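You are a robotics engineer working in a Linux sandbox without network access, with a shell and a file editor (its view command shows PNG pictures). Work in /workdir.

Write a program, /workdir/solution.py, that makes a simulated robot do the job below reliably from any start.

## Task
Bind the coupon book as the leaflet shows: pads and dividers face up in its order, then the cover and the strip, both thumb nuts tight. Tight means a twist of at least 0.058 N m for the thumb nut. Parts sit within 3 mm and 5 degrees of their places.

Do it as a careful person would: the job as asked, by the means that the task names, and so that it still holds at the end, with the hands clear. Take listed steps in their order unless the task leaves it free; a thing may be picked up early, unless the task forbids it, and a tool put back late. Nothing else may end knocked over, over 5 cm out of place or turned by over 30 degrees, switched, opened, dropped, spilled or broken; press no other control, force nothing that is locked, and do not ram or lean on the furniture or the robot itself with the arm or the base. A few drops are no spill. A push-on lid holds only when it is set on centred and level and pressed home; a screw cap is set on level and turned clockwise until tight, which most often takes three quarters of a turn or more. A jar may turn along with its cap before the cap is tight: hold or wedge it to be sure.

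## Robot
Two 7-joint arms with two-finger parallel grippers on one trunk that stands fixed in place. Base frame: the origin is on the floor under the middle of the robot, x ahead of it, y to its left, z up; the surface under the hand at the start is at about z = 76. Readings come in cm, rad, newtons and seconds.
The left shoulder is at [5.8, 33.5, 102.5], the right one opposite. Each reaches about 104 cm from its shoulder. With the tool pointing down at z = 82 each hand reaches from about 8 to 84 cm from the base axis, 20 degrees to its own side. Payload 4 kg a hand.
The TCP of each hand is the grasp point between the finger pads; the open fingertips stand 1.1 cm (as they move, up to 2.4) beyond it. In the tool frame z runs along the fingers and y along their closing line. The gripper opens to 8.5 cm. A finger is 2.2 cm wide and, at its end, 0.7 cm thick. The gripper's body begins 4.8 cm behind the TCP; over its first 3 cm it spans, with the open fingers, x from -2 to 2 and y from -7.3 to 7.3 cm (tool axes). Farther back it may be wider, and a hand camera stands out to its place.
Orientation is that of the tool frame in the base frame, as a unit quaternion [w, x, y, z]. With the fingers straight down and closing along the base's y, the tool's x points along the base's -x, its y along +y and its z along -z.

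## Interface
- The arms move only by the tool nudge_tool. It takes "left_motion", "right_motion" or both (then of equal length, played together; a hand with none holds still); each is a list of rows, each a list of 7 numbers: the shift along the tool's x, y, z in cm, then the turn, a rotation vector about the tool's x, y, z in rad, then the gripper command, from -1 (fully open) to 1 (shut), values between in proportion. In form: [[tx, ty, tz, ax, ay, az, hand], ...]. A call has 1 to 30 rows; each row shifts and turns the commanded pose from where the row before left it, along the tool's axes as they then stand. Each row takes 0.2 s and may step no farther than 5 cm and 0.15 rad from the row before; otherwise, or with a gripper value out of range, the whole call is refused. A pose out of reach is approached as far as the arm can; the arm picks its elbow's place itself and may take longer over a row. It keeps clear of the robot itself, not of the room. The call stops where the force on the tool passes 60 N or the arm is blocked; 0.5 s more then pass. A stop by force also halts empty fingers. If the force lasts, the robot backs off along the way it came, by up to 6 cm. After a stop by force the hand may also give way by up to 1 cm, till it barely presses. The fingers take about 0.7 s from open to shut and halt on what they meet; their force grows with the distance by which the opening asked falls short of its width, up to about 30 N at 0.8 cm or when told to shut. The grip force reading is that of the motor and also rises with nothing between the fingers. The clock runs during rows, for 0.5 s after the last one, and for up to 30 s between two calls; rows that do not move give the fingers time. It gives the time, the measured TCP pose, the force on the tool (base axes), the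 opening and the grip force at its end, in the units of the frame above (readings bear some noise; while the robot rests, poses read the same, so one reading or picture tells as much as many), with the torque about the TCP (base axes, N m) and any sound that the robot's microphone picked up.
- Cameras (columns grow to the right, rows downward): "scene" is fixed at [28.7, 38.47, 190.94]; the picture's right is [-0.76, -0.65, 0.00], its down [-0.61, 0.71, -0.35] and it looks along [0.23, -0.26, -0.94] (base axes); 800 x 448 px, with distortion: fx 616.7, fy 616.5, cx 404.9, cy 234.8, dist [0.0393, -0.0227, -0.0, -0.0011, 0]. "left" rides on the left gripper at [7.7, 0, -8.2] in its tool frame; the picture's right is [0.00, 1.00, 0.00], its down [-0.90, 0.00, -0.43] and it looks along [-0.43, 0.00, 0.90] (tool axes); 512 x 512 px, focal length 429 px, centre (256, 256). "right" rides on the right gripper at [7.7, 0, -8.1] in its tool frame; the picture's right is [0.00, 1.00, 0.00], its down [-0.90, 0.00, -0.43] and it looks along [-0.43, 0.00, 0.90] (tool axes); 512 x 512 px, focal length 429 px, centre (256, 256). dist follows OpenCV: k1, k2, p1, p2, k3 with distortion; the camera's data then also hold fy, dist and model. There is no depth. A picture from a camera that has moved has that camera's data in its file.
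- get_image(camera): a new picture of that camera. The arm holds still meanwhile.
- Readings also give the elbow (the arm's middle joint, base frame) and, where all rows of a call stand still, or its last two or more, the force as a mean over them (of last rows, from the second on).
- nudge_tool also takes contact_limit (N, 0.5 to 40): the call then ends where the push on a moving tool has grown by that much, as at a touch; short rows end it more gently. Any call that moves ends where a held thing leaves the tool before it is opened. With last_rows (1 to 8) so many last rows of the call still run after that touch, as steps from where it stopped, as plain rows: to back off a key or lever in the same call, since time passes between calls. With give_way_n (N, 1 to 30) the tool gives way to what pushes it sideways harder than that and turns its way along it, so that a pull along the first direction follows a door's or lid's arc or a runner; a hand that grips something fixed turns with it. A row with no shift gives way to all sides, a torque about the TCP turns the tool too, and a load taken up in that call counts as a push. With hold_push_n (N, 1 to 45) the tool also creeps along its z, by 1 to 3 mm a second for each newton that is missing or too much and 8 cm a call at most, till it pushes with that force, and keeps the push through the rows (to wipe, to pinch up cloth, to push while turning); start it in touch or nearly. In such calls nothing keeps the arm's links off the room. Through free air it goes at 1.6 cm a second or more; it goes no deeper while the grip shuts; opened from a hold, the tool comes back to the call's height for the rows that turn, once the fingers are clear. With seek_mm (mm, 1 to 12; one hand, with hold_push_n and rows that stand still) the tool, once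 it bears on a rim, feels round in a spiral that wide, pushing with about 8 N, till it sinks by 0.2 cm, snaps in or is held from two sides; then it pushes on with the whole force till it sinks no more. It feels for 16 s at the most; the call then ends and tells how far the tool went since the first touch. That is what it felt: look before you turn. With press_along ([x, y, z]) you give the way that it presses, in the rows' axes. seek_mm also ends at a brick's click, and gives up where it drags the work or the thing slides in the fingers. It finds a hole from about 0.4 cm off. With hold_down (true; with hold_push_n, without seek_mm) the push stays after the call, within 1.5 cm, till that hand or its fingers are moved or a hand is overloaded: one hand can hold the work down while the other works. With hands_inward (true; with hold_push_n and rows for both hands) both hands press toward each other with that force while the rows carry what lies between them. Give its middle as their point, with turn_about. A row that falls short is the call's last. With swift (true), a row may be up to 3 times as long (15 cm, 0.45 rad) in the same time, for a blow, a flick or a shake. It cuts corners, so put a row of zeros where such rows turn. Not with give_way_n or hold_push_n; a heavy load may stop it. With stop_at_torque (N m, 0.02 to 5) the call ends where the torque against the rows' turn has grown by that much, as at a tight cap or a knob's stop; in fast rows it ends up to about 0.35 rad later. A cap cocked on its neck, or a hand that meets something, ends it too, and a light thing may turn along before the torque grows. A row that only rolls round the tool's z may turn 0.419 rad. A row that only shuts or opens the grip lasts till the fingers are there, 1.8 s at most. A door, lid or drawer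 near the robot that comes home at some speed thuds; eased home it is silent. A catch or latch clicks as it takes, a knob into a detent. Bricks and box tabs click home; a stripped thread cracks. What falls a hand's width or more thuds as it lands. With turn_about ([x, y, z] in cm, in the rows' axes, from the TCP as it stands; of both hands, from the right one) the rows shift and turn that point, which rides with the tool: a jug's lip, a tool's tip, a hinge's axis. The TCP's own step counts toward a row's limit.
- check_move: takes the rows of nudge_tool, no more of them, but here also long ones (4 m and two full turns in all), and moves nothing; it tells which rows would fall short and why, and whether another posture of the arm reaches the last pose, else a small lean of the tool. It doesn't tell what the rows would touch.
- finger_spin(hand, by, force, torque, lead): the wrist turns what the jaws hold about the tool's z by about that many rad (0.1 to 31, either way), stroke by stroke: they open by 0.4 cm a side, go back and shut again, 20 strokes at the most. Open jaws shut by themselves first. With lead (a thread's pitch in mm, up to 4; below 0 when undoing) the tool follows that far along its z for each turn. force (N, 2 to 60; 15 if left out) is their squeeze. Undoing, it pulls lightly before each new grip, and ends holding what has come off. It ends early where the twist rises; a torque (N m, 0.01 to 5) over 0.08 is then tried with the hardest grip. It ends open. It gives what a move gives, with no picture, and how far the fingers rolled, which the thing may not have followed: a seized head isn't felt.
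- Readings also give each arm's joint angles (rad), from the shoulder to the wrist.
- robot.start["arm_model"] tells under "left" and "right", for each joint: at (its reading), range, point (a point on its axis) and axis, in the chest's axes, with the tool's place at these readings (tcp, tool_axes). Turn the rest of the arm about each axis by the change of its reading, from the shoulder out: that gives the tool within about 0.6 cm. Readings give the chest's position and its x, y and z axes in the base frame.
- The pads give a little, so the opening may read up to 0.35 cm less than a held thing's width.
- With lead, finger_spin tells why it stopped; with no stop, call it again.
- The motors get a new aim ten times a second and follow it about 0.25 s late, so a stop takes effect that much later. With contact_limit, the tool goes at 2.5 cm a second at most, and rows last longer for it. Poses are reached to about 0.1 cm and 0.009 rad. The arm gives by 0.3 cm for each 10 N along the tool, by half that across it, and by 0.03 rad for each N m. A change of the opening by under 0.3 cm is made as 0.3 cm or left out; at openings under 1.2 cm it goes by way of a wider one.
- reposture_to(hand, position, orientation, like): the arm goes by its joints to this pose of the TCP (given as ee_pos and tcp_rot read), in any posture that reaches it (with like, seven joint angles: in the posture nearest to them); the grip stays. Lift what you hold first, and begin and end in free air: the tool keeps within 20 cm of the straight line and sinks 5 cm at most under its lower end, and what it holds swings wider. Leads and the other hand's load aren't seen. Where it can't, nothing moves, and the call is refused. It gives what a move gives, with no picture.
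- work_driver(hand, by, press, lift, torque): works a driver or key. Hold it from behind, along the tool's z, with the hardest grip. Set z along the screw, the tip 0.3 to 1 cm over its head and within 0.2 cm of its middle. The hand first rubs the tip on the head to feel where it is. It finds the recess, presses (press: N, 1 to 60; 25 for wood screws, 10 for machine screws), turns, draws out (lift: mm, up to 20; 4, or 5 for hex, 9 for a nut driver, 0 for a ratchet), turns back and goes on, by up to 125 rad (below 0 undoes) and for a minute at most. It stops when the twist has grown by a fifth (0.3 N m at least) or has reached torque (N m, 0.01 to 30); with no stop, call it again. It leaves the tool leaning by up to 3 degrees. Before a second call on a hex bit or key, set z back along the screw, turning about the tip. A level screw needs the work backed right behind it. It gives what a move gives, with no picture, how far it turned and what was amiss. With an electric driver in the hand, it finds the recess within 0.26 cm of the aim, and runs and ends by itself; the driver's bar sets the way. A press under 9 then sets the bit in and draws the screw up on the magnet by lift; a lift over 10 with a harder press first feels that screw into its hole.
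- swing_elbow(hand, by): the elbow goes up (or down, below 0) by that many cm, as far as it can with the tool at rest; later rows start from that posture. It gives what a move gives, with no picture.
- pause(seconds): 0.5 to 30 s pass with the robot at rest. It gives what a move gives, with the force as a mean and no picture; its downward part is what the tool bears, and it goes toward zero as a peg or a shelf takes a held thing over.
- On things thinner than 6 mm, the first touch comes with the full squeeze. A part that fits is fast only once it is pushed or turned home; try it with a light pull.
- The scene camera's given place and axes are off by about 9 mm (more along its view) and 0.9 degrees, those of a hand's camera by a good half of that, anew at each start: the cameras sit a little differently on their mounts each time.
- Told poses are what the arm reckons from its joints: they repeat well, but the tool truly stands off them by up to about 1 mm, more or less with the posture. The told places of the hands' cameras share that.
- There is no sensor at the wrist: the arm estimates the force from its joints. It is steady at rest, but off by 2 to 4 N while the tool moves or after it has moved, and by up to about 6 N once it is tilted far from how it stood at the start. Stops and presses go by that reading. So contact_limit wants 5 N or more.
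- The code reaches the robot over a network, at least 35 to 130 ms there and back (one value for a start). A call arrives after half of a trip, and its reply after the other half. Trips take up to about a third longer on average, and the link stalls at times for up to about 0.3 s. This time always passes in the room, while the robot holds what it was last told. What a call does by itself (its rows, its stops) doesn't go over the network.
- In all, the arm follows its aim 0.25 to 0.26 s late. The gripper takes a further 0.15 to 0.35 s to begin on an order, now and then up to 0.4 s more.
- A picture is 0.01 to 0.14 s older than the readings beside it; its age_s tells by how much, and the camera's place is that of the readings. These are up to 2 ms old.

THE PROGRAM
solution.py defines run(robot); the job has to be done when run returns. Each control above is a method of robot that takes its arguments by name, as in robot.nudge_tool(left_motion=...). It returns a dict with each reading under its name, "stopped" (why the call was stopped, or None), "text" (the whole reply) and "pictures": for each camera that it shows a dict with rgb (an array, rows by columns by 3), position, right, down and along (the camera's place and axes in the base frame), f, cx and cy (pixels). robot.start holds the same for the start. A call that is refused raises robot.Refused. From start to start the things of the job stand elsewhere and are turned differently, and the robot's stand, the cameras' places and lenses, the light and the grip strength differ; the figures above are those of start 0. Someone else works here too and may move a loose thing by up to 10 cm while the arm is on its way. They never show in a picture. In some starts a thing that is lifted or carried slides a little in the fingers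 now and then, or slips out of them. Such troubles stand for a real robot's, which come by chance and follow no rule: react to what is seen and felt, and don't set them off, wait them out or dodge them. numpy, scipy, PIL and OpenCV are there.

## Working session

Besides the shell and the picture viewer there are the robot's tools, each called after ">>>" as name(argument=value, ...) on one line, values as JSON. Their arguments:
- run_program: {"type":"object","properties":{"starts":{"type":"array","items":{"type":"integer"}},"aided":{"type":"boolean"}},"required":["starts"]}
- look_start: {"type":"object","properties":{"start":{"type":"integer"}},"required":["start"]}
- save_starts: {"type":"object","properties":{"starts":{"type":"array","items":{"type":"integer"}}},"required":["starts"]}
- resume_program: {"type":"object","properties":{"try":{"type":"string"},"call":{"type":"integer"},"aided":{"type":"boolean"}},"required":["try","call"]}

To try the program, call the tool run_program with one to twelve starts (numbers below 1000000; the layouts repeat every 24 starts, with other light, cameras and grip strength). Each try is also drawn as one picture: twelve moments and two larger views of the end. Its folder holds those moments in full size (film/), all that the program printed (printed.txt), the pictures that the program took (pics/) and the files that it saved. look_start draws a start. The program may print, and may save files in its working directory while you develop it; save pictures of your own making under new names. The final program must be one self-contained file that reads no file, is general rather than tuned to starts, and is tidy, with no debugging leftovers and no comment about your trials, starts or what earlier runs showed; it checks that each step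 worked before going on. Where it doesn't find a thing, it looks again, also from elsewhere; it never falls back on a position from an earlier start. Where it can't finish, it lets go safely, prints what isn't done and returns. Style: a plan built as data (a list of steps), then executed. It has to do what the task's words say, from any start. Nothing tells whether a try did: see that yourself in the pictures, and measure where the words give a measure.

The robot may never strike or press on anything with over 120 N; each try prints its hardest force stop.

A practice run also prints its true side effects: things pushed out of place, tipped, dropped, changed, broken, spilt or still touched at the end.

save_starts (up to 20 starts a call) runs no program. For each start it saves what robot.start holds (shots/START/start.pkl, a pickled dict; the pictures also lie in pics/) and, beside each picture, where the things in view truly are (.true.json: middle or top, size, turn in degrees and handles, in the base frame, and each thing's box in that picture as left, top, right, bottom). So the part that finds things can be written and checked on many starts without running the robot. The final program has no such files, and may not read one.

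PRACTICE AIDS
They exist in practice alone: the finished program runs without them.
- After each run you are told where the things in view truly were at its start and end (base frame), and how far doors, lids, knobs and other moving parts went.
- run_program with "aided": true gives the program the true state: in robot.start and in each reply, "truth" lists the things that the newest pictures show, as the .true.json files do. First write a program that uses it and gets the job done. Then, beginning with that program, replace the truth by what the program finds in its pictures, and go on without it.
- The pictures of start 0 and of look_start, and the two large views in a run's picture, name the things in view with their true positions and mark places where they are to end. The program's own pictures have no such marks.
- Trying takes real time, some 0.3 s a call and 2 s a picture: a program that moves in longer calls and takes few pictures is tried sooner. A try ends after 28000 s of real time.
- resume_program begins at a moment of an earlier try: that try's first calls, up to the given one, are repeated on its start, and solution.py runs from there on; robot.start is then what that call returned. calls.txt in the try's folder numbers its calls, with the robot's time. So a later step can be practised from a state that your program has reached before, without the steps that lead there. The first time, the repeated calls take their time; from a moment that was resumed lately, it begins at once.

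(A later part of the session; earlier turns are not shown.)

```bash
cd /workdir; cat src/e_scout.py; sed -n 1,452p src/c_vision.py | grep -n "^def \|^class \|^    def " 
```

```text
# ---------------------------------------------------------------- looking for things

class Scout:
    """Finds the board, the parts and the nuts, and keeps the desk up to date."""

    SWEEP = (-29, -13, 3, 19, 35)
    CALIBRATION = [(9, -3, 28, 75, 18), (0, 0, 19, 90, 0), (-3, -4, 22, 25, 0), (0, 0, 22, -45, 0), (2, 3, 19, 45, 12)]

    def __init__(self, rig, desk, pilot):
        self.rig, self.desk, self.pilot = rig, desk, pilot

    def find_board(self):
        pictures = self.rig.robot.start["pictures"]
        views = [View(pictures["scene"])] + [View(pictures[arm.name], arm) for arm in self.rig.arms]
        for look_again in (False, True):
            if look_again:
                views = [self.pilot.look_at(arm, arm.shoulder * (0, side, 0) + (45, 0, BOARD_TOP), 48, 0)
                         for arm in self.rig.arms for side in (0.3, 1.3)]
                self.pilot.rest(self.rig.arms[1])
                views.append(View(self.rig.robot.get_image(camera="scene")["pictures"]["scene"]))
            top = shift(50, 0, BOARD_TOP + RAIL_HEIGHT + 0.4)
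            self.desk.board = board_around([card for view in views for card in holed_cards(view, top, 100, 200)], views)
            if self.desk.board is not None:
                return
        raise Trouble("the board is nowhere to be seen")

    def watcher(self, targets):
        """The arm that has these places nearest, of those with a calibrated camera if there are any."""
        return min(self.rig.arms, key=lambda arm: (not arm.calibrated, np.linalg.norm(targets - arm.shoulder, axis=-1).max()))

    def sweep(self, spin=0):
        """Views from above, from one end of the board to the other."""
        board = self.desk.board
        targets = apply(board, [(x, 0, 0) for x in self.SWEEP])
        return [self.pilot.look_at(self.watcher(targets), target, 35, heading(board) + 180 + spin, 25) for target in targets]

    def survey(self):
        desk = self.desk
        views = self.sweep()
        desk.board = find_board(views, desk.board, (6, 6), 0.25)[0]
        self.sort_cards(views, DEPTH_GUESSES)
        if len(desk.places) < 4:
            raise Trouble("too few of the parts are in sight")
        self.calibrate(views[0].arm, views)
        self.sort_cards(views, (0,))
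        self.straighten_board(views)
        for part in PARTS:
            if not self.settle(part, views) and not self.recognise(part, views, self.levels(RAIL_HEIGHT), ON_BOARD):
                self.search(part)
        self.note_rails()
        desk.nuts = self.nuts_in(views)

    def sort_cards(self, views, depths):
        """Finds all that has a pad's outline and tells the cards apart by their colours."""
        sample_card, groups = LAYERS[0], []
        for view, depth in product(views, depths):
            plane = self.desk.board @ shift(z=RAIL_HEIGHT + 0.4 + depth)
            for rough in find_rectangles(view, plane, BOARD_LENGTH + 8, BOARD_WIDTH + 8, sample_card, range(0, 180, 4))[:9]:
                found = fit(lambda eye: rim(sample_card, eye), rough, [view], FLAT, NARROW)
                if found.good(0.8, 0.75):
                    near = [group for group in groups if gap(group[0][0], found.pose)[0] < 3]
                    (near[0].append if near else lambda sighting: groups.append([sighting]))((found.pose, view))
        self.desk.places = {}
        options = [[[card_pose(card, (placed, placed @ turn("z", 180)), view) for placed, view in group]
                    for group in groups] for card in CARDS]
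        costs = np.array([[np.mean([cost for cost, _ in sightings]) for sightings in row] for row in options])
        for row, column in zip(*linear_sum_assignment(np.minimum(costs, 0.5).reshape(len(CARDS), -1))):
            if costs[row, column] < 0.5:
                self.desk.places[CARDS[row]] = min(options[row][column], key=lambda option: option[0])[1]

    def straighten_board(self, views):
        edge = Part("board", BOARD_LENGTH, BOARD_WIDTH, 0.0, None)
        headings = [wrap(2 * (heading(placed) - heading(self.desk.board))) / 2 for placed in self.desk.places.values()]
        rough = find_board(views, self.desk.board @ turn("z", np.clip(np.median(headings), -4, 4)), (2, 2), 0.2)[0]
        self.desk.board = fit(lambda eye: rim(edge, eye), rough, views, (1, 1, 0.01, 1e-4, 1e-4, 0.01), NARROW).pose

    def note_rails(self):
        """A pair of rails runs across the board under each column of raised parts."""
        board, columns = self.desk.board, []
        for placed in self.desk.places.values():
            x, _, z = apply(invert(board), placed[:3, 3])
            if z > RAIL_HEIGHT / 2 and all(abs(x - other) > RAIL_GAUGE for other in columns):
                columns.append(x)
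        self.desk.rails = [board @ shift(x + side * RAIL_GAUGE / 2) for x in columns for side in (-1, 1)]

    def spot(self, part, placed, views, radius, leeway):
        """The part's fit in these views, if it lies within radius of this place."""
        shape = self.desk.shape(part)
        sight = [judge(shape, placed, [view]).in_sight for view in views]
        if max(sight) < 0.5:
            return None
        rough = likely_places(part, views[np.argmax(sight)], placed, (radius, radius), (-3, 0, 3), 0.15)
        views = [view for view, share in zip(views, sight) if share > 0.3]
        best = surest([fit(shape, start, views, leeway, NARROW) for start in [placed] + [pair[0] for pair in rough[:3]]])
        return best if best.good(0.62) and gap(best.pose, placed)[0] < radius else None

    def settle(self, part, views):
        """Puts a part that was seen roughly on the board or on the rails, whichever fits; tells whether one does."""
        rough = self.desk.places.pop(part, None)
        fits = [self.spot(part, shift(z=BOARD_TOP + height - rough[2, 3]) @ level(rough), views, 2.5, ON_BOARD)
                for height in (0, RAIL_HEIGHT) if rough is not None]
        if any(fits):
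            self.desk.places[part] = holes_to_the_back(part, surest(fits).pose, views)
        return any(fits)

    def calibrate(self, arm, views=()):
        """Finds how the hand's camera really sits, from views of the same parts from several sides."""
        desk = self.desk
        middle = desk.places.get(BACK, desk.board)
        middle = desk.board @ shift(*apply(invert(desk.board), middle[:3, 3]))
        ahead = bearing(middle[:3, 3] - arm.shoulder)
        views = [*views] + [self.pilot.look_at(arm, apply(middle, (x, y, 0)), distance, ahead + spin, tilt)
                            for x, y, distance, spin, tilt in self.CALIBRATION]
        self.adjust(arm, views, 2.5, DEPTH_GUESSES, 0.6)
        for part in list(desk.places):
            rough = desk.places[part]
            if not self.rig.other(arm).calibrated and not self.settle(part, views):
                desk.places[part] = rough
        self.adjust(arm, views, 0.8, (0,), 0.05)
        arm.calibrated = True

    def adjust(self, arm, views, radius, depths, height_leeway):
        """Fits the camera's mount and the parts' places to all views at once."""
        desk = self.desk
        fits = [(part, view, surest(self.spot(part, shift(z=depth) @ placed, [view], radius, FLAT) for depth in depths))
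                for view in views for part, placed in desk.places.items()]
        matches = [(part, Match(view, desk.shape(part), found.pose, 0)) for part, view, found in fits if found and found.good(0.7)]
        if len({id(match.view) for _, match in matches}) < 4:
            raise Trouble(f"the {arm.name} camera sees too little to be calibrated")
        parts = list(dict.fromkeys(part for part, _ in matches))
        heights = {part: shift(z=nearest_rest(desk.places[part][2, 3]) - desk.places[part][2, 3]) for part in parts}

        def places(x):
            return {part: heights[part] @ desk.places[part] @ twist(six) for part, six in zip(parts, x[6:].reshape(-1, 6))}

        def misses(x):
            placed, mount = places(x), arm.mount @ twist(x[:6])
            return np.concatenate([match.misses(placed[part], match.view.tool @ mount) for part, match in matches])

        leeway = np.r_[MOUNT_LEEWAY, np.tile((2, 2, height_leeway, 1e-4, 1e-4, 0.1), len(parts))]
        x = np.zeros(len(leeway))
        for scale in (30, 8, 2, 1):
            x = gauss_newton(lambda x: misses(x) / scale, x, leeway)
        if np.median(np.abs(misses(x))) > 1.2:
            raise Trouble(f"the {arm.name} camera's views don't agree")
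        arm.mount_error = twist(x[:6])
        if not self.rig.other(arm).calibrated:
            desk.places.update(places(x))

    def levels(self, *heights):
        """Planes over the whole board, each with how far a part may lie from its origin and how it may be turned."""
        return [(self.desk.board @ shift(z=height), (BOARD_LENGTH / 2, BOARD_WIDTH / 2 + 4), range(0, 180, 4)) for height in heights]

    def slopes(self, part):
        """The same for the planes in which a part may lean against the book's front or its posts."""
        top, planes = stack_height(self.desk.stacked), []
        for (y, z), angle in product(((-BACK.width / 2, top), (BACK.hole_y, POST_HEIGHT)), (20, 35, 50, 65)):
            floor = 0 if y < 0 else top
            run = max((z - floor) / np.sin(np.radians(angle)), part.width / 2)
            if run < part.width + 1.5:
                frame = self.desk.book @ shift(0, y, z) @ turn("x", angle) @ shift(0, part.width / 2 - run)
                planes.append((frame, (8, 2), range(-28, 29, 4)))
        return planes

    def recognise(self, part, views, planes, leeway):
        """Finds the part wherever it lies in these views, near one of the planes; tells whether it did."""
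        desk, shape, fits = self.desk, self.desk.shape(part), []
        face, rise = desk.face(part)
        for view, (frame, reach, yaws) in product(views, planes):
            for pair in likely_places(face, view, frame @ shift(z=rise), reach, yaws, 0.25)[:10]:
                cost, placed = card_pose(face, pair, view)
                if cost < 0.5:
                    fits.append(fit(shape, placed @ shift(z=-rise), views, leeway, WIDE))
        others = [(other, placed) for other, placed in desk.places.items() if other is not part and other is not BACK]
        rated = []
        for found in (found for found in fits if found.good(0.6, 0.6)):
            shown = found.pose @ shift(z=rise)
            off = discord(face, shown, views)
            if not any(gap(shown, placed)[0] < 1.5 and discord(other, placed, views) < off for other, placed in others):
                rated.append((found.support - off, found))
        merit, found = max(rated, key=lambda pair: pair[0], default=(0, None))
        if merit > 0.42:
            placed = holes_to_the_back(part, laid_flat(shape, found, views), views)
            desk.places[part] = placed @ turn("z", 180 * (part is STRIP and placed[:3, 1] @ desk.board[:3, 1] < 0))
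        return merit > 0.42

    def glances(self, last):
        """Pairs of views from two sides: round the last place of a thing first, then all over the board."""
        board = self.desk.board
        spots = [(*apply(invert(board), last[:3, 3])[:2], 0)] if last is not None else []
        for target in apply(board, spots + [(x, 0, 0) for x in sorted(self.SWEEP, key=abs)]):
            arm = self.watcher(target)
            ahead = bearing(target - arm.shoulder)
            yield [self.pilot.look_at(arm, target, distance, ahead + spin, tilt) for distance, spin, tilt in ((33, 80, 25), (27, 10, 0))]

    def search(self, part):
        desk = self.desk
        top = stack_height(desk.stacked)
        planes = self.levels(0)
        if part is not BACK:
            planes += self.levels(RAIL_HEIGHT, 1.6, (top + POST_HEIGHT) / 2, top) + self.slopes(part)
        for views in self.glances(desk.places.get(part)):
            if self.recognise(part, views, planes, ON_BOARD if part is BACK else FREE):
                desk.astray.discard(part)
                self.follow_book(views)
                return
        raise Trouble(f"the {part.name} is nowhere to be seen")

    def follow_book(self, views):
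        """Fits the book anew; tells whether it is still about where it was."""
        shape, book = self.desk.shape(BACK), self.desk.book

        def fitted(start, reaches):
            placed = fit(shape, start, views, ON_BOARD, reaches).pose
            whole, ends = (judge(edges, placed, views, HOLE_PLAY) for edges in (shape, lambda eye: crosswise(shape(eye))))
            return Fit(placed, min(whole.support, ends.support + 0.1), min(whole.in_sight, ends.in_sight))

        found = fitted(book, NARROW)
        if found.support < 0.8:
            steps = (0, 0.6, -0.6, 1.2, -1.2)
            other = surest([fitted(book @ shift(x, y), WIDE[1:]) for x, y in product(steps, steps)])
            found = other if other.good(found.support + 0.1, 0.2) else found
        sure = found.good(0.62 if gap(found.pose, book)[0] < 0.3 else 0.78, 0.2)
        if sure:
            self.desk.places[BACK] = found.pose
        return sure

    def nuts_in(self, views):
        """The loose nuts in these views, the surest first."""
        desk, spots, nuts = self.desk, [], []
        for view in views:
            found = find_brass_spots(view, desk.board, BOARD_LENGTH, BOARD_WIDTH)
            spots += [(spot, view) for spot in found if desk.owner(spot[:3, 3], 0.4) is None][:6]
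            if STRIP in desk.stacked:
                panel = desk.book @ shift(0, PANEL_Y - 0.3, stack_height(desk.stacked[:-1]))
                found = find_brass_spots(view, panel, PANEL.length + 4, PANEL.width + 4)
                spots += [(spot, view) for spot in found if abs((invert(panel) @ spot)[1, 3]) < PANEL.width / 2][:2]
        wanted = len(SIDES) - len(desk.nuts_on)
        for aside in ((0, 0), (0.6, 0), (-0.6, 0), (0, 0.6), (0, -0.6)):
            fits = [found for spot, view in spots for found in nut_fits(spot @ shift(*aside), [view])]
            fits = [fit_nut(found.pose, views, NARROW[1:]) for found in fits if found.good(0.5)]
            for found in sorted(fits, key=lambda found: -found.support):
                if found.good(0.65) and all(apart(found.pose, nut) for nut in nuts):
                    nuts.append(found.pose)
            if len(nuts) >= wanted:
                break
        return nuts[:wanted]

    def nut_on_post(self, side, view):
        """The height of the foot of a nut that sits on this post, or None."""
        top = stack_height(self.desk.stacked)
        best = surest(fit(nut_shape, self.desk.post(side, height), [view], ON_POST, NARROW[1:]) for height in (top, NUT_ENTRY))
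        height = best.pose[2, 3] - BOARD_TOP
        return height if best.good(0.5, 0.4) and top - 0.3 < height < NUT_ENTRY + 0.25 else None

    def search_nut(self):
        for views in self.glances(self.desk.lost_nut):
            found = self.nuts_in(views)
            if found:
                self.desk.nuts = found + [nut for nut in self.desk.nuts if all(apart(nut, new) for new in found)]
                return
        raise Trouble("a thumb nut is nowhere to be seen")


def apart(nut, other):
    return gap(footing(nut), footing(other))[0] > 1.4 * NUT_RADIUS


def nearest_rest(height):
    """The board's top or the rails', whichever is nearer."""
    return BOARD_TOP + RAIL_HEIGHT * (height > BOARD_TOP + RAIL_HEIGHT / 2)


def laid_flat(shape, found, views):
    """A fit's pose, flat on the board or the rails if that explains the views about as well."""
    drop = found.pose[2, 3] - nearest_rest(found.pose[2, 3])
    flat = fit(shape, shift(z=-drop) @ level(found.pose), views, ON_BOARD, NARROW)
    return flat.pose if abs(drop) < 0.25 and slope(found.pose) < 8 and flat.support > found.support - 0.1 else found.pose


def card_pose(part, options, view):
    """Of the ways round that the part may lie in an outline, the one that fits best, and how badly it does."""
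    def cost(placed):
        evidence = judge(part_shape(part), placed, [view]).support if part is BACK else hole_contrast(part, placed, [view])
        return discord(part, placed, [view]) + 0.2 * (1 - min(evidence, 1))
    return min(((cost(placed), placed) for placed in options), key=lambda option: option[0])
5:def camera_pose(picture):
10:def sample(image, pixels):
18:class View:
21:    def __init__(self, picture, arm=None):
37:    def camera(self):
40:    def project(self, points, camera=None):
48:    def hide(self, points, margin):
54:    def sees(self, pixels):
59:    def colours(self, points):
64:    def balance(self, board):
71:    def tint(self, points):
80:    def from_above(self, frame, length, width, step):
88:def map_axis(size, step):
92:def finger_solids(opening):
103:def segment(a, b, count):
109:def arc(centre, radius, middle, half, count, weight=1.0):
115:def rim(part, eye, near=True, far=True):
127:def holes(part, eye):
132:def flanks(foot, radius, height, eye, count):
138:def moved(edges, x=0.0, y=0.0, z=0.0, weight=1.0):
142:def crosswise(edges):
147:def outline(part, eye, near=True):
154:def part_shape(part):
160:def stack_height(layers):
164:def behind(edges, centre, radius, eye):
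169:def book_shape(layers, nuts=()):
171:    def shape(eye):
190:def nut_shape(eye):
192:    def facing(rims, outward, upward):
205:def nearest_edges(view, pixels, normals, reach):
223:class Match:
226:    def __init__(self, view, shape, placed, reach):
243:    def misses(self, placed, camera=None):
249:class Fit:
254:    def good(self, support=0.6, in_sight=0.5):
270:def judge(shape, placed, views, slack=0.0):
277:def surest(fits):
281:def fit(shape, start, views, leeway, reaches=WIDE):
293:def gauss_newton(misses, x, leeway):
306:def slid(image, dx, dy):
311:def find_rectangles(view, frame, length, width, part, yaws, step=0.2, least=0.45):
345:def likely_places(part, view, frame, radius, yaws, step):
353:def hole_contrast(part, placed, views):
366:def holes_to_the_back(part, placed, views):
373:def discord(part, placed, views):
385:def find_brass_spots(view, frame, length, width):
398:def nut_fits(ground, views):
404:def fit_nut(start, views, reaches):
408:def holed_cards(view, frame, length, width):
416:def find_board(views, about, reach, step):
437:def board_around(cards, views):
```

```bash
cd /workdir; sed -n 1,305p src/c_vision.py; sed -n 385,407p src/c_vision.py
```

```text
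# ---------------------------------------------------------------- pictures

def camera_pose(picture):
    axes = np.transpose([picture["right"], picture["down"], picture["along"]])
    return pose(Rotation.from_matrix(axes).as_matrix(), picture["position"])


def sample(image, pixels):
    """The image's values at these places, of any shape that ends in (column, row)."""
    flat = np.asarray(pixels, "f4").reshape(-1, 2)
    padded = np.vstack([flat, np.zeros((-len(flat) % 512, 2), "f4")]).reshape(-1, 512, 2)
    values = cv2.remap(image, padded, None, cv2.INTER_LINEAR, borderMode=cv2.BORDER_REPLICATE)
    return values.reshape(-1, *image.shape[2:])[:len(flat)].reshape(*np.shape(pixels)[:-1], *image.shape[2:])


class View:
    """A picture with its camera's place and a mask of what the hand leaves in sight."""

    def __init__(self, picture, arm=None):
        self.arm = arm
        self.image = cv2.GaussianBlur(picture["rgb"].astype("f4"), (0, 0), 0.7)
        self.told = camera_pose(picture)
        self.focal = np.array([picture["f"], picture.get("fy", picture["f"])])
        self.centre = np.array([picture["cx"], picture["cy"]]) - 0.5
        self.bend = np.asarray(picture.get("dist", np.zeros(5)), float)
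        self.clear = np.zeros(self.image.shape[:2], "u1")
        self.clear[3:-3, 3:-3] = 1
        self.grey = np.ones(3)
        if arm:
            self.tool = pose(self.told[:3, :3] @ arm.mount[:3, :3].T, arm.read("ee_pos"))
            for solid in finger_solids(arm.read("width")):
                self.hide(apply(self.tool, solid), 4 if arm.calibrated else 16)

    @property
    def camera(self):
        return self.tool @ self.arm.mount @ self.arm.mount_error if self.arm else self.told

    def project(self, points, camera=None):
        local = apply(invert(self.camera if camera is None else camera), points)
        flat = np.clip(local[..., :2] / np.maximum(local[..., 2:], 0.5), -3, 3)
        if self.bend.any():
            square = np.minimum((flat ** 2).sum(-1, keepdims=True), 1)
            flat = flat * (1 + self.bend[0] * square + self.bend[1] * square ** 2)
        return flat * self.focal + self.centre

    def hide(self, points, margin):
        """Masks what a convex solid covers."""
        hull = cv2.convexHull(np.round(self.project(points)).astype("i4"))
        cv2.fillConvexPoly(self.clear, hull, 0)
        cv2.polylines(self.clear, [hull], True, 0, 2 * margin)

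    def sees(self, pixels):
        size = np.array(self.clear.shape[::-1]) - 1
        index = np.clip(np.round(pixels), 0, size).astype(int)
        return self.clear[index[..., 1], index[..., 0]] > 0

    def colours(self, points):
        """The colours of those of the points that are in sight."""
        pixels = self.project(points)
        return sample(self.image, pixels)[self.sees(pixels)]

    def balance(self, board):
        """Takes the board's colour in this picture as grey."""
        colours = self.colours(apply(board, grid(map_axis(BOARD_LENGTH, 1), map_axis(BOARD_WIDTH, 1), (0,)))) + 1
        greys = colours[(colours.min(1) > 0.7 * colours.max(1)) & (colours.max(1) < 245)]
        if len(greys) > 20:
            self.grey = np.median(greys / greys.mean(1, keepdims=True), 0)

    def tint(self, points):
        """The points' colour, whatever the light, leaving out glare if it can; None if they are out of sight."""
        colours = self.colours(points) + 1
        if len(colours) < len(points) / 3:
            return None
        dull = colours[colours.max(1) < 245]
        colour = np.median(dull if len(dull) > len(colours) / 6 else colours, 0) / self.grey
        return colour / colour.max()

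    def from_above(self, frame, length, width, step):
        """The picture laid on the frame's xy plane, centred on its origin, and where that is valid."""
        xs, ys = np.meshgrid(map_axis(length, step), map_axis(width, step))
        pixels = self.project(apply(frame, np.dstack([xs, ys, 0 * xs])))
        blur = step * self.focal[0] / abs(self.camera[2, 3] - frame[2, 3]) / 3
        return sample(cv2.GaussianBlur(self.image, (0, 0), max(blur, 0.1)), pixels), self.sees(pixels)


def map_axis(size, step):
    return np.arange(-round(size / 2 / step), round(size / 2 / step) + 1) * step


def finger_solids(opening):
    sections = finger_sections(opening)
    return [np.vstack([grid((-thick, thick), (side * inner, side * outer), (z,))
                       for z, thick, inner, outer in sections[k:k + 2]])
            for side in (-1, 1) for k in range(len(sections) - 1)]


# ---------------------------------------------------------------- fitting edges
# A shape is a function of the eye's place in the thing's frame. It returns one row for each point on an
# edge seen from there: the point, the edge's direction and a weight.

def segment(a, b, count):
    a, b = np.array(a, float), np.array(b, float)
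    along = (np.arange(count)[:, None] + 1) / (count + 1)
    return np.c_[a + along * (b - a), np.tile(unit(b - a), (count, 1)), np.ones(count)]


def arc(centre, radius, middle, half, count, weight=1.0):
    angles = middle + half * (2 * (np.arange(count) + 0.5) / count - 1)
    cos, sin = np.cos(angles), np.sin(angles)
    return np.c_[centre + radius * np.c_[cos, sin, 0 * cos], -sin, cos, 0 * cos, np.full(count, weight)]


def rim(part, eye, near=True, far=True):
    """The silhouette of a flat part: lower edges on the sides that face the eye, upper ones on the others."""
    corners = np.array([(-1, -1), (1, -1), (1, 1), (-1, 1)]) * (part.length / 2, part.width / 2)
    edges = [np.zeros((0, 7))]
    for a, b in zip(corners, np.roll(corners, -1, 0)):
        facing = (eye[:2] - a) @ (b[1] - a[1], a[0] - b[0]) > 0
        if near if facing else far:
            z = 0 if facing == (eye[2] > 0) else part.thick
            edges.append(segment((*a, z), (*b, z), int(8 + 2 * np.linalg.norm(b - a))))
    return np.vstack(edges)


def holes(part, eye):
    z = part.thick * (eye[2] > 0)
    return np.vstack([arc(np.array([x, part.hole_y, z]), HOLE_RADIUS, 0, np.pi, 12, 0.6) for x in (-HOLE_X, HOLE_X)])


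def flanks(foot, radius, height, eye, count):
    """The two sides of an upright cylinder."""
    sides = [foot + side * radius * unit(np.cross(UP, eye - foot)) for side in (-1, 1)]
    return np.vstack([segment(side, side + height * UP, count) for side in sides])


def moved(edges, x=0.0, y=0.0, z=0.0, weight=1.0):
    return (edges + (x, y, z, 0, 0, 0, 0)) * (1, 1, 1, 1, 1, 1, weight)


def crosswise(edges):
    """The edges that tell where a long thing ends."""
    return edges[np.abs(edges[:, 3]) < 0.5]


def outline(part, eye, near=True):
    """A flat part's clearest edges: its rim, but for the dark cover those of its light panel."""
    if not part.spine:
        return rim(part, eye, near)
    return moved(rim(replace(PANEL, thick=0), eye), 0, PANEL_Y, PANEL.thick)


def part_shape(part):
    if part is BACK:
        return book_shape([])
    return lambda eye: np.vstack([outline(part, eye), holes(part, eye)])


def stack_height(layers):
    return BACK.thick + sum(part.thick for part in layers)


def behind(edges, centre, radius, eye):
    """Which of the edges' points a ball covers."""
    return np.linalg.norm(np.cross(centre - eye, unit(edges[:, :3] - eye)), axis=1) < radius


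def book_shape(layers, nuts=()):
    """The back cover with its posts, the top of what lies on it, and nuts given by side and height."""
    def shape(eye):
        top, complete = stack_height(layers), STRIP in layers
        edges = [moved(rim(BACK, eye, far=not layers), weight=0.2 if complete else 0.4 if layers else 1)]
        edges += [flanks(np.array([side * HOLE_X, BACK.hole_y, top + 0.1]), POST_RADIUS, POST_HEIGHT - top - 0.3, eye, 12)
                  for side in SIDES if not complete]
        for index in range(len(layers))[-2 if complete else -1:]:
            part = layers[index]
            origin = np.array([0, BACK.hole_y - part.hole_y, stack_height(layers[:index])])
            lines = outline(part, eye - origin, near=part is STRIP)
            under_strip = (lines[:, 1] > BACK.hole_y - STRIP.width / 2) & (complete and part is not STRIP)
            edges.append(moved(lines[~under_strip], *origin, weight=0.7 if COVER in layers else 0.4))
        edges = np.vstack(edges)
        for side, height in nuts:
            foot = np.array([side * HOLE_X, BACK.hole_y, height])
            edges = np.vstack([edges[~behind(edges, foot + NUT_HEIGHT / 2 * UP, 1.05, eye)], moved(nut_shape(eye - foot), *foot)])
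        return edges
    return shape


def nut_shape(eye):
    """The nut's rims as far as a face beside them looks at the eye, its flanks and, from below, its bore."""
    def facing(rims, outward, upward):
        normals = outward * unit(rims[:, :3] * (1, 1, 0)) + upward * UP
        return ((eye - rims[:, :3]) * normals).sum(1) > 0

    front, bevel = np.arctan2(eye[1], eye[0]), (NUT_HEIGHT - NUT_SHOULDER, NUT_RADIUS - NUT_TOP_RADIUS)
    foot = arc(np.zeros(3), NUT_RADIUS, front, np.pi, 28)
    shoulder = arc(NUT_SHOULDER * UP, NUT_RADIUS, front, np.pi, 28, 0.5)
    top = arc(NUT_HEIGHT * UP, NUT_TOP_RADIUS, front, np.pi, 20)
    edges = [foot[facing(foot, 0, -1) | facing(foot, 1, 0)], shoulder[facing(shoulder, 1, 0) != facing(shoulder, *bevel)],
             top[facing(top, *bevel) | facing(top, 0, 1)], flanks(np.zeros(3), NUT_RADIUS, NUT_SHOULDER, eye, round(7 * np.hypot(*unit(eye)[:2])) + 1)]
    return np.vstack(edges + [arc(np.zeros(3), NUT_BORE, front, np.pi, 12)] * bool(eye[2] < 0))


def nearest_edges(view, pixels, normals, reach):
    """How far along each normal the most telling edge lies, and its contrast; mere shading counts for less."""
    offsets = np.arange(-np.ceil(reach) - 1, np.ceil(reach) + 1.1, 0.5)
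    line = pixels[:, None] + offsets[:, None] * normals[:, None]
    sideways = (normals[:, ::-1] * (1, -1))[:, None]
    profile = sum(sample(view.image, line + k * sideways) for k in (-1, 0, 1)) / 3 + 6
    change, shade = profile[:, 3:] - profile[:, :-3], unit(profile[:, 3:] + profile[:, :-3])
    strength = np.sqrt(np.maximum((change ** 2).sum(2) - 0.88 * (change * shade).sum(2) ** 2, 0))
    strength /= profile.mean((1, 2))[:, None]
    offsets = offsets[:-3] + 0.75
    before, here, after = strength[:, :-2], strength[:, 1:-1], strength[:, 2:]
    merit = np.sqrt(here) * (here >= before) * (here > after) * np.exp(-0.7 * (offsets[1:-1] / reach) ** 2)
    rows, best = np.arange(len(pixels)), merit.argmax(1)
    a, b, c = before[rows, best], here[rows, best], after[rows, best]
    fine = np.clip(0.25 * (a - c) / np.minimum(a - 2 * b + c, -1e-6), -0.25, 0.25)
    return offsets[1:-1][best] + fine, b * (merit[rows, best] > 0)


class Match:
    """A shape's points in one view, each paired with the edge found near it."""

    def __init__(self, view, shape, placed, reach):
        self.view = view
        eye = apply(invert(placed), view.camera[:3, 3])
        edges = shape(eye)
        pixels = view.project(apply(placed, edges[:, :3]))
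        along = view.project(apply(placed, edges[:, :3] + 0.01 * edges[:, 3:6])) - pixels
        normals = unit(along + 1e-9)[:, ::-1] * (1, -1)
        seen = view.sees(pixels) & (np.linalg.norm(along, axis=1) > 0.002 * view.focal[0] / np.linalg.norm(eye))
        self.points, self.normals, self.weights = edges[seen, :3], normals[seen], edges[seen, 6]
        self.in_sight = self.weights.sum() / edges[:, 6].sum()
        self.reach = max(2.5, reach * view.focal[0] / np.linalg.norm(eye))
        self.offsets, contrast = np.zeros(0), np.zeros(0)
        if seen.any():
            self.offsets, contrast = nearest_edges(view, pixels[seen], self.normals, self.reach)
        self.targets = pixels[seen] + self.offsets[:, None] * self.normals
        self.trust = np.clip((contrast - 0.015) / 0.04, 0, 1)

    def misses(self, placed, camera=None):
        pixels = self.view.project(apply(placed, self.points), camera)
        return ((pixels - self.targets) * self.normals).sum(1) * self.weights * self.trust / max(0.5, self.reach / 6)


@dataclass
class Fit:
    pose: np.ndarray
    support: float
    in_sight: float

    def good(self, support=0.6, in_sight=0.5):
        return self.support >= support and self.in_sight >= in_sight


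FLAT = (2, 2, 1.5, 1e-4, 1e-4, 0.3)
ON_BOARD = (2, 2, 1e-4, 1e-4, 1e-4, 0.3)
SETTLED = (2, 2, 0.03, 0.003, 0.003, 0.3)
FREE = (2, 2, 2, 0.2, 0.2, 0.3)
UPRIGHT = (2, 2, 0.02, 1e-4, 1e-4, 1e-4)
LYING = (0.02, 2, 2, 0.5, 1e-4, 1e-4)
ON_POST = (0.02, 0.02, 0.5, 1e-4, 1e-4, 1e-4)
MOUNT_LEEWAY = (0.6, 0.6, 1.0, 0.015, 0.015, 0.015)
DEPTH_GUESSES, HOLE_PLAY = (0, 1.4, -1.4), HOLE_RADIUS - POST_RADIUS
WIDE, NARROW = (0.9, 0.6, 0.35, 0.2, 0.1, 0.06), (0.3, 0.15, 0.08, 0.05)


def judge(shape, placed, views, slack=0.0):
    """How much of the shape is in sight, and how much of that lies on edges or within slack of them."""
    matches = [Match(view, shape, placed, 2 * slack) for view in views]
    agreed = sum((m.weights * m.trust * (np.abs(m.offsets) < 0.52 * m.reach)).sum() for m in matches)
    return Fit(placed, agreed / max(sum(m.weights.sum() for m in matches), 1e-6), max(m.in_sight for m in matches))


def surest(fits):
    return max(filter(None, fits), key=lambda found: found.support, default=None)


def fit(shape, start, views, leeway, reaches=WIDE):
    """Moves the shape from its start onto the edges in the views."""
    placed, change = start, np.zeros(6)
    for reach in reaches:
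        matches = [Match(view, shape, placed, reach) for view in views]
        if sum(len(m.points) for m in matches) < 8:
            break
        change = gauss_newton(lambda x: np.concatenate([m.misses(start @ twist(x)) for m in matches]), change, leeway)
        placed = start @ twist(change)
    return judge(shape, placed, views)


def gauss_newton(misses, x, leeway):
    """Robust least squares; leeway tells how far from zero each unknown is likely to lie."""
    prior = 1 / np.square(leeway)
    for _ in range(4):
        now = misses(x)
        jacobian = np.transpose([(misses(x + 1e-5 * axis) - now) / 1e-5 for axis in np.eye(len(x))])
        weighted = jacobian.T / (1 + now ** 2)
        x = x - np.linalg.solve(weighted @ jacobian + np.diag(prior), weighted @ now + prior * x)
    return x


# ---------------------------------------------------------------- finding things

def find_brass_spots(view, frame, length, width):
    """Places on the frame's plane, best first, that show a brass spot of a nut's size."""
    step = 0.15
    image, valid = view.from_above(frame @ shift(z=NUT_SHOULDER), length, width, step)
    logs = np.log(image / view.grey + 12)
    brass = (np.clip(logs[..., :2].mean(2) - logs[..., 2], 0, 0.6) * valid).astype("f4")
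    spots = cv2.morphologyEx(brass, cv2.MORPH_TOPHAT, np.ones((17, 17)))
    spots = cv2.GaussianBlur(spots, (0, 0), 0.45 / step) - cv2.GaussianBlur(spots, (0, 0), 1.0 / step)
    rows, columns = np.nonzero((spots > 0.025) & (spots == cv2.dilate(spots, np.ones((9, 9)))))
    order = np.argsort(-spots[rows, columns])
    return [frame @ shift(map_axis(length, step)[columns[k]], map_axis(width, step)[rows[k]]) for k in order]


def nut_fits(ground, views):
    """Fits of a nut near this level frame: standing, upside down and lying every way round."""
    starts = [ground @ NUT_RESTS[0], ground @ NUT_RESTS[2]] + [ground @ turn("z", yaw) @ NUT_RESTS[1] for yaw in range(0, 360, 30)]
    return [fit_nut(start, views, NARROW) for start in starts]


def fit_nut(start, views, reaches):
    return fit(nut_shape, start, views, LYING if quarter_turns(start) == 1 else UPRIGHT, reaches)
```

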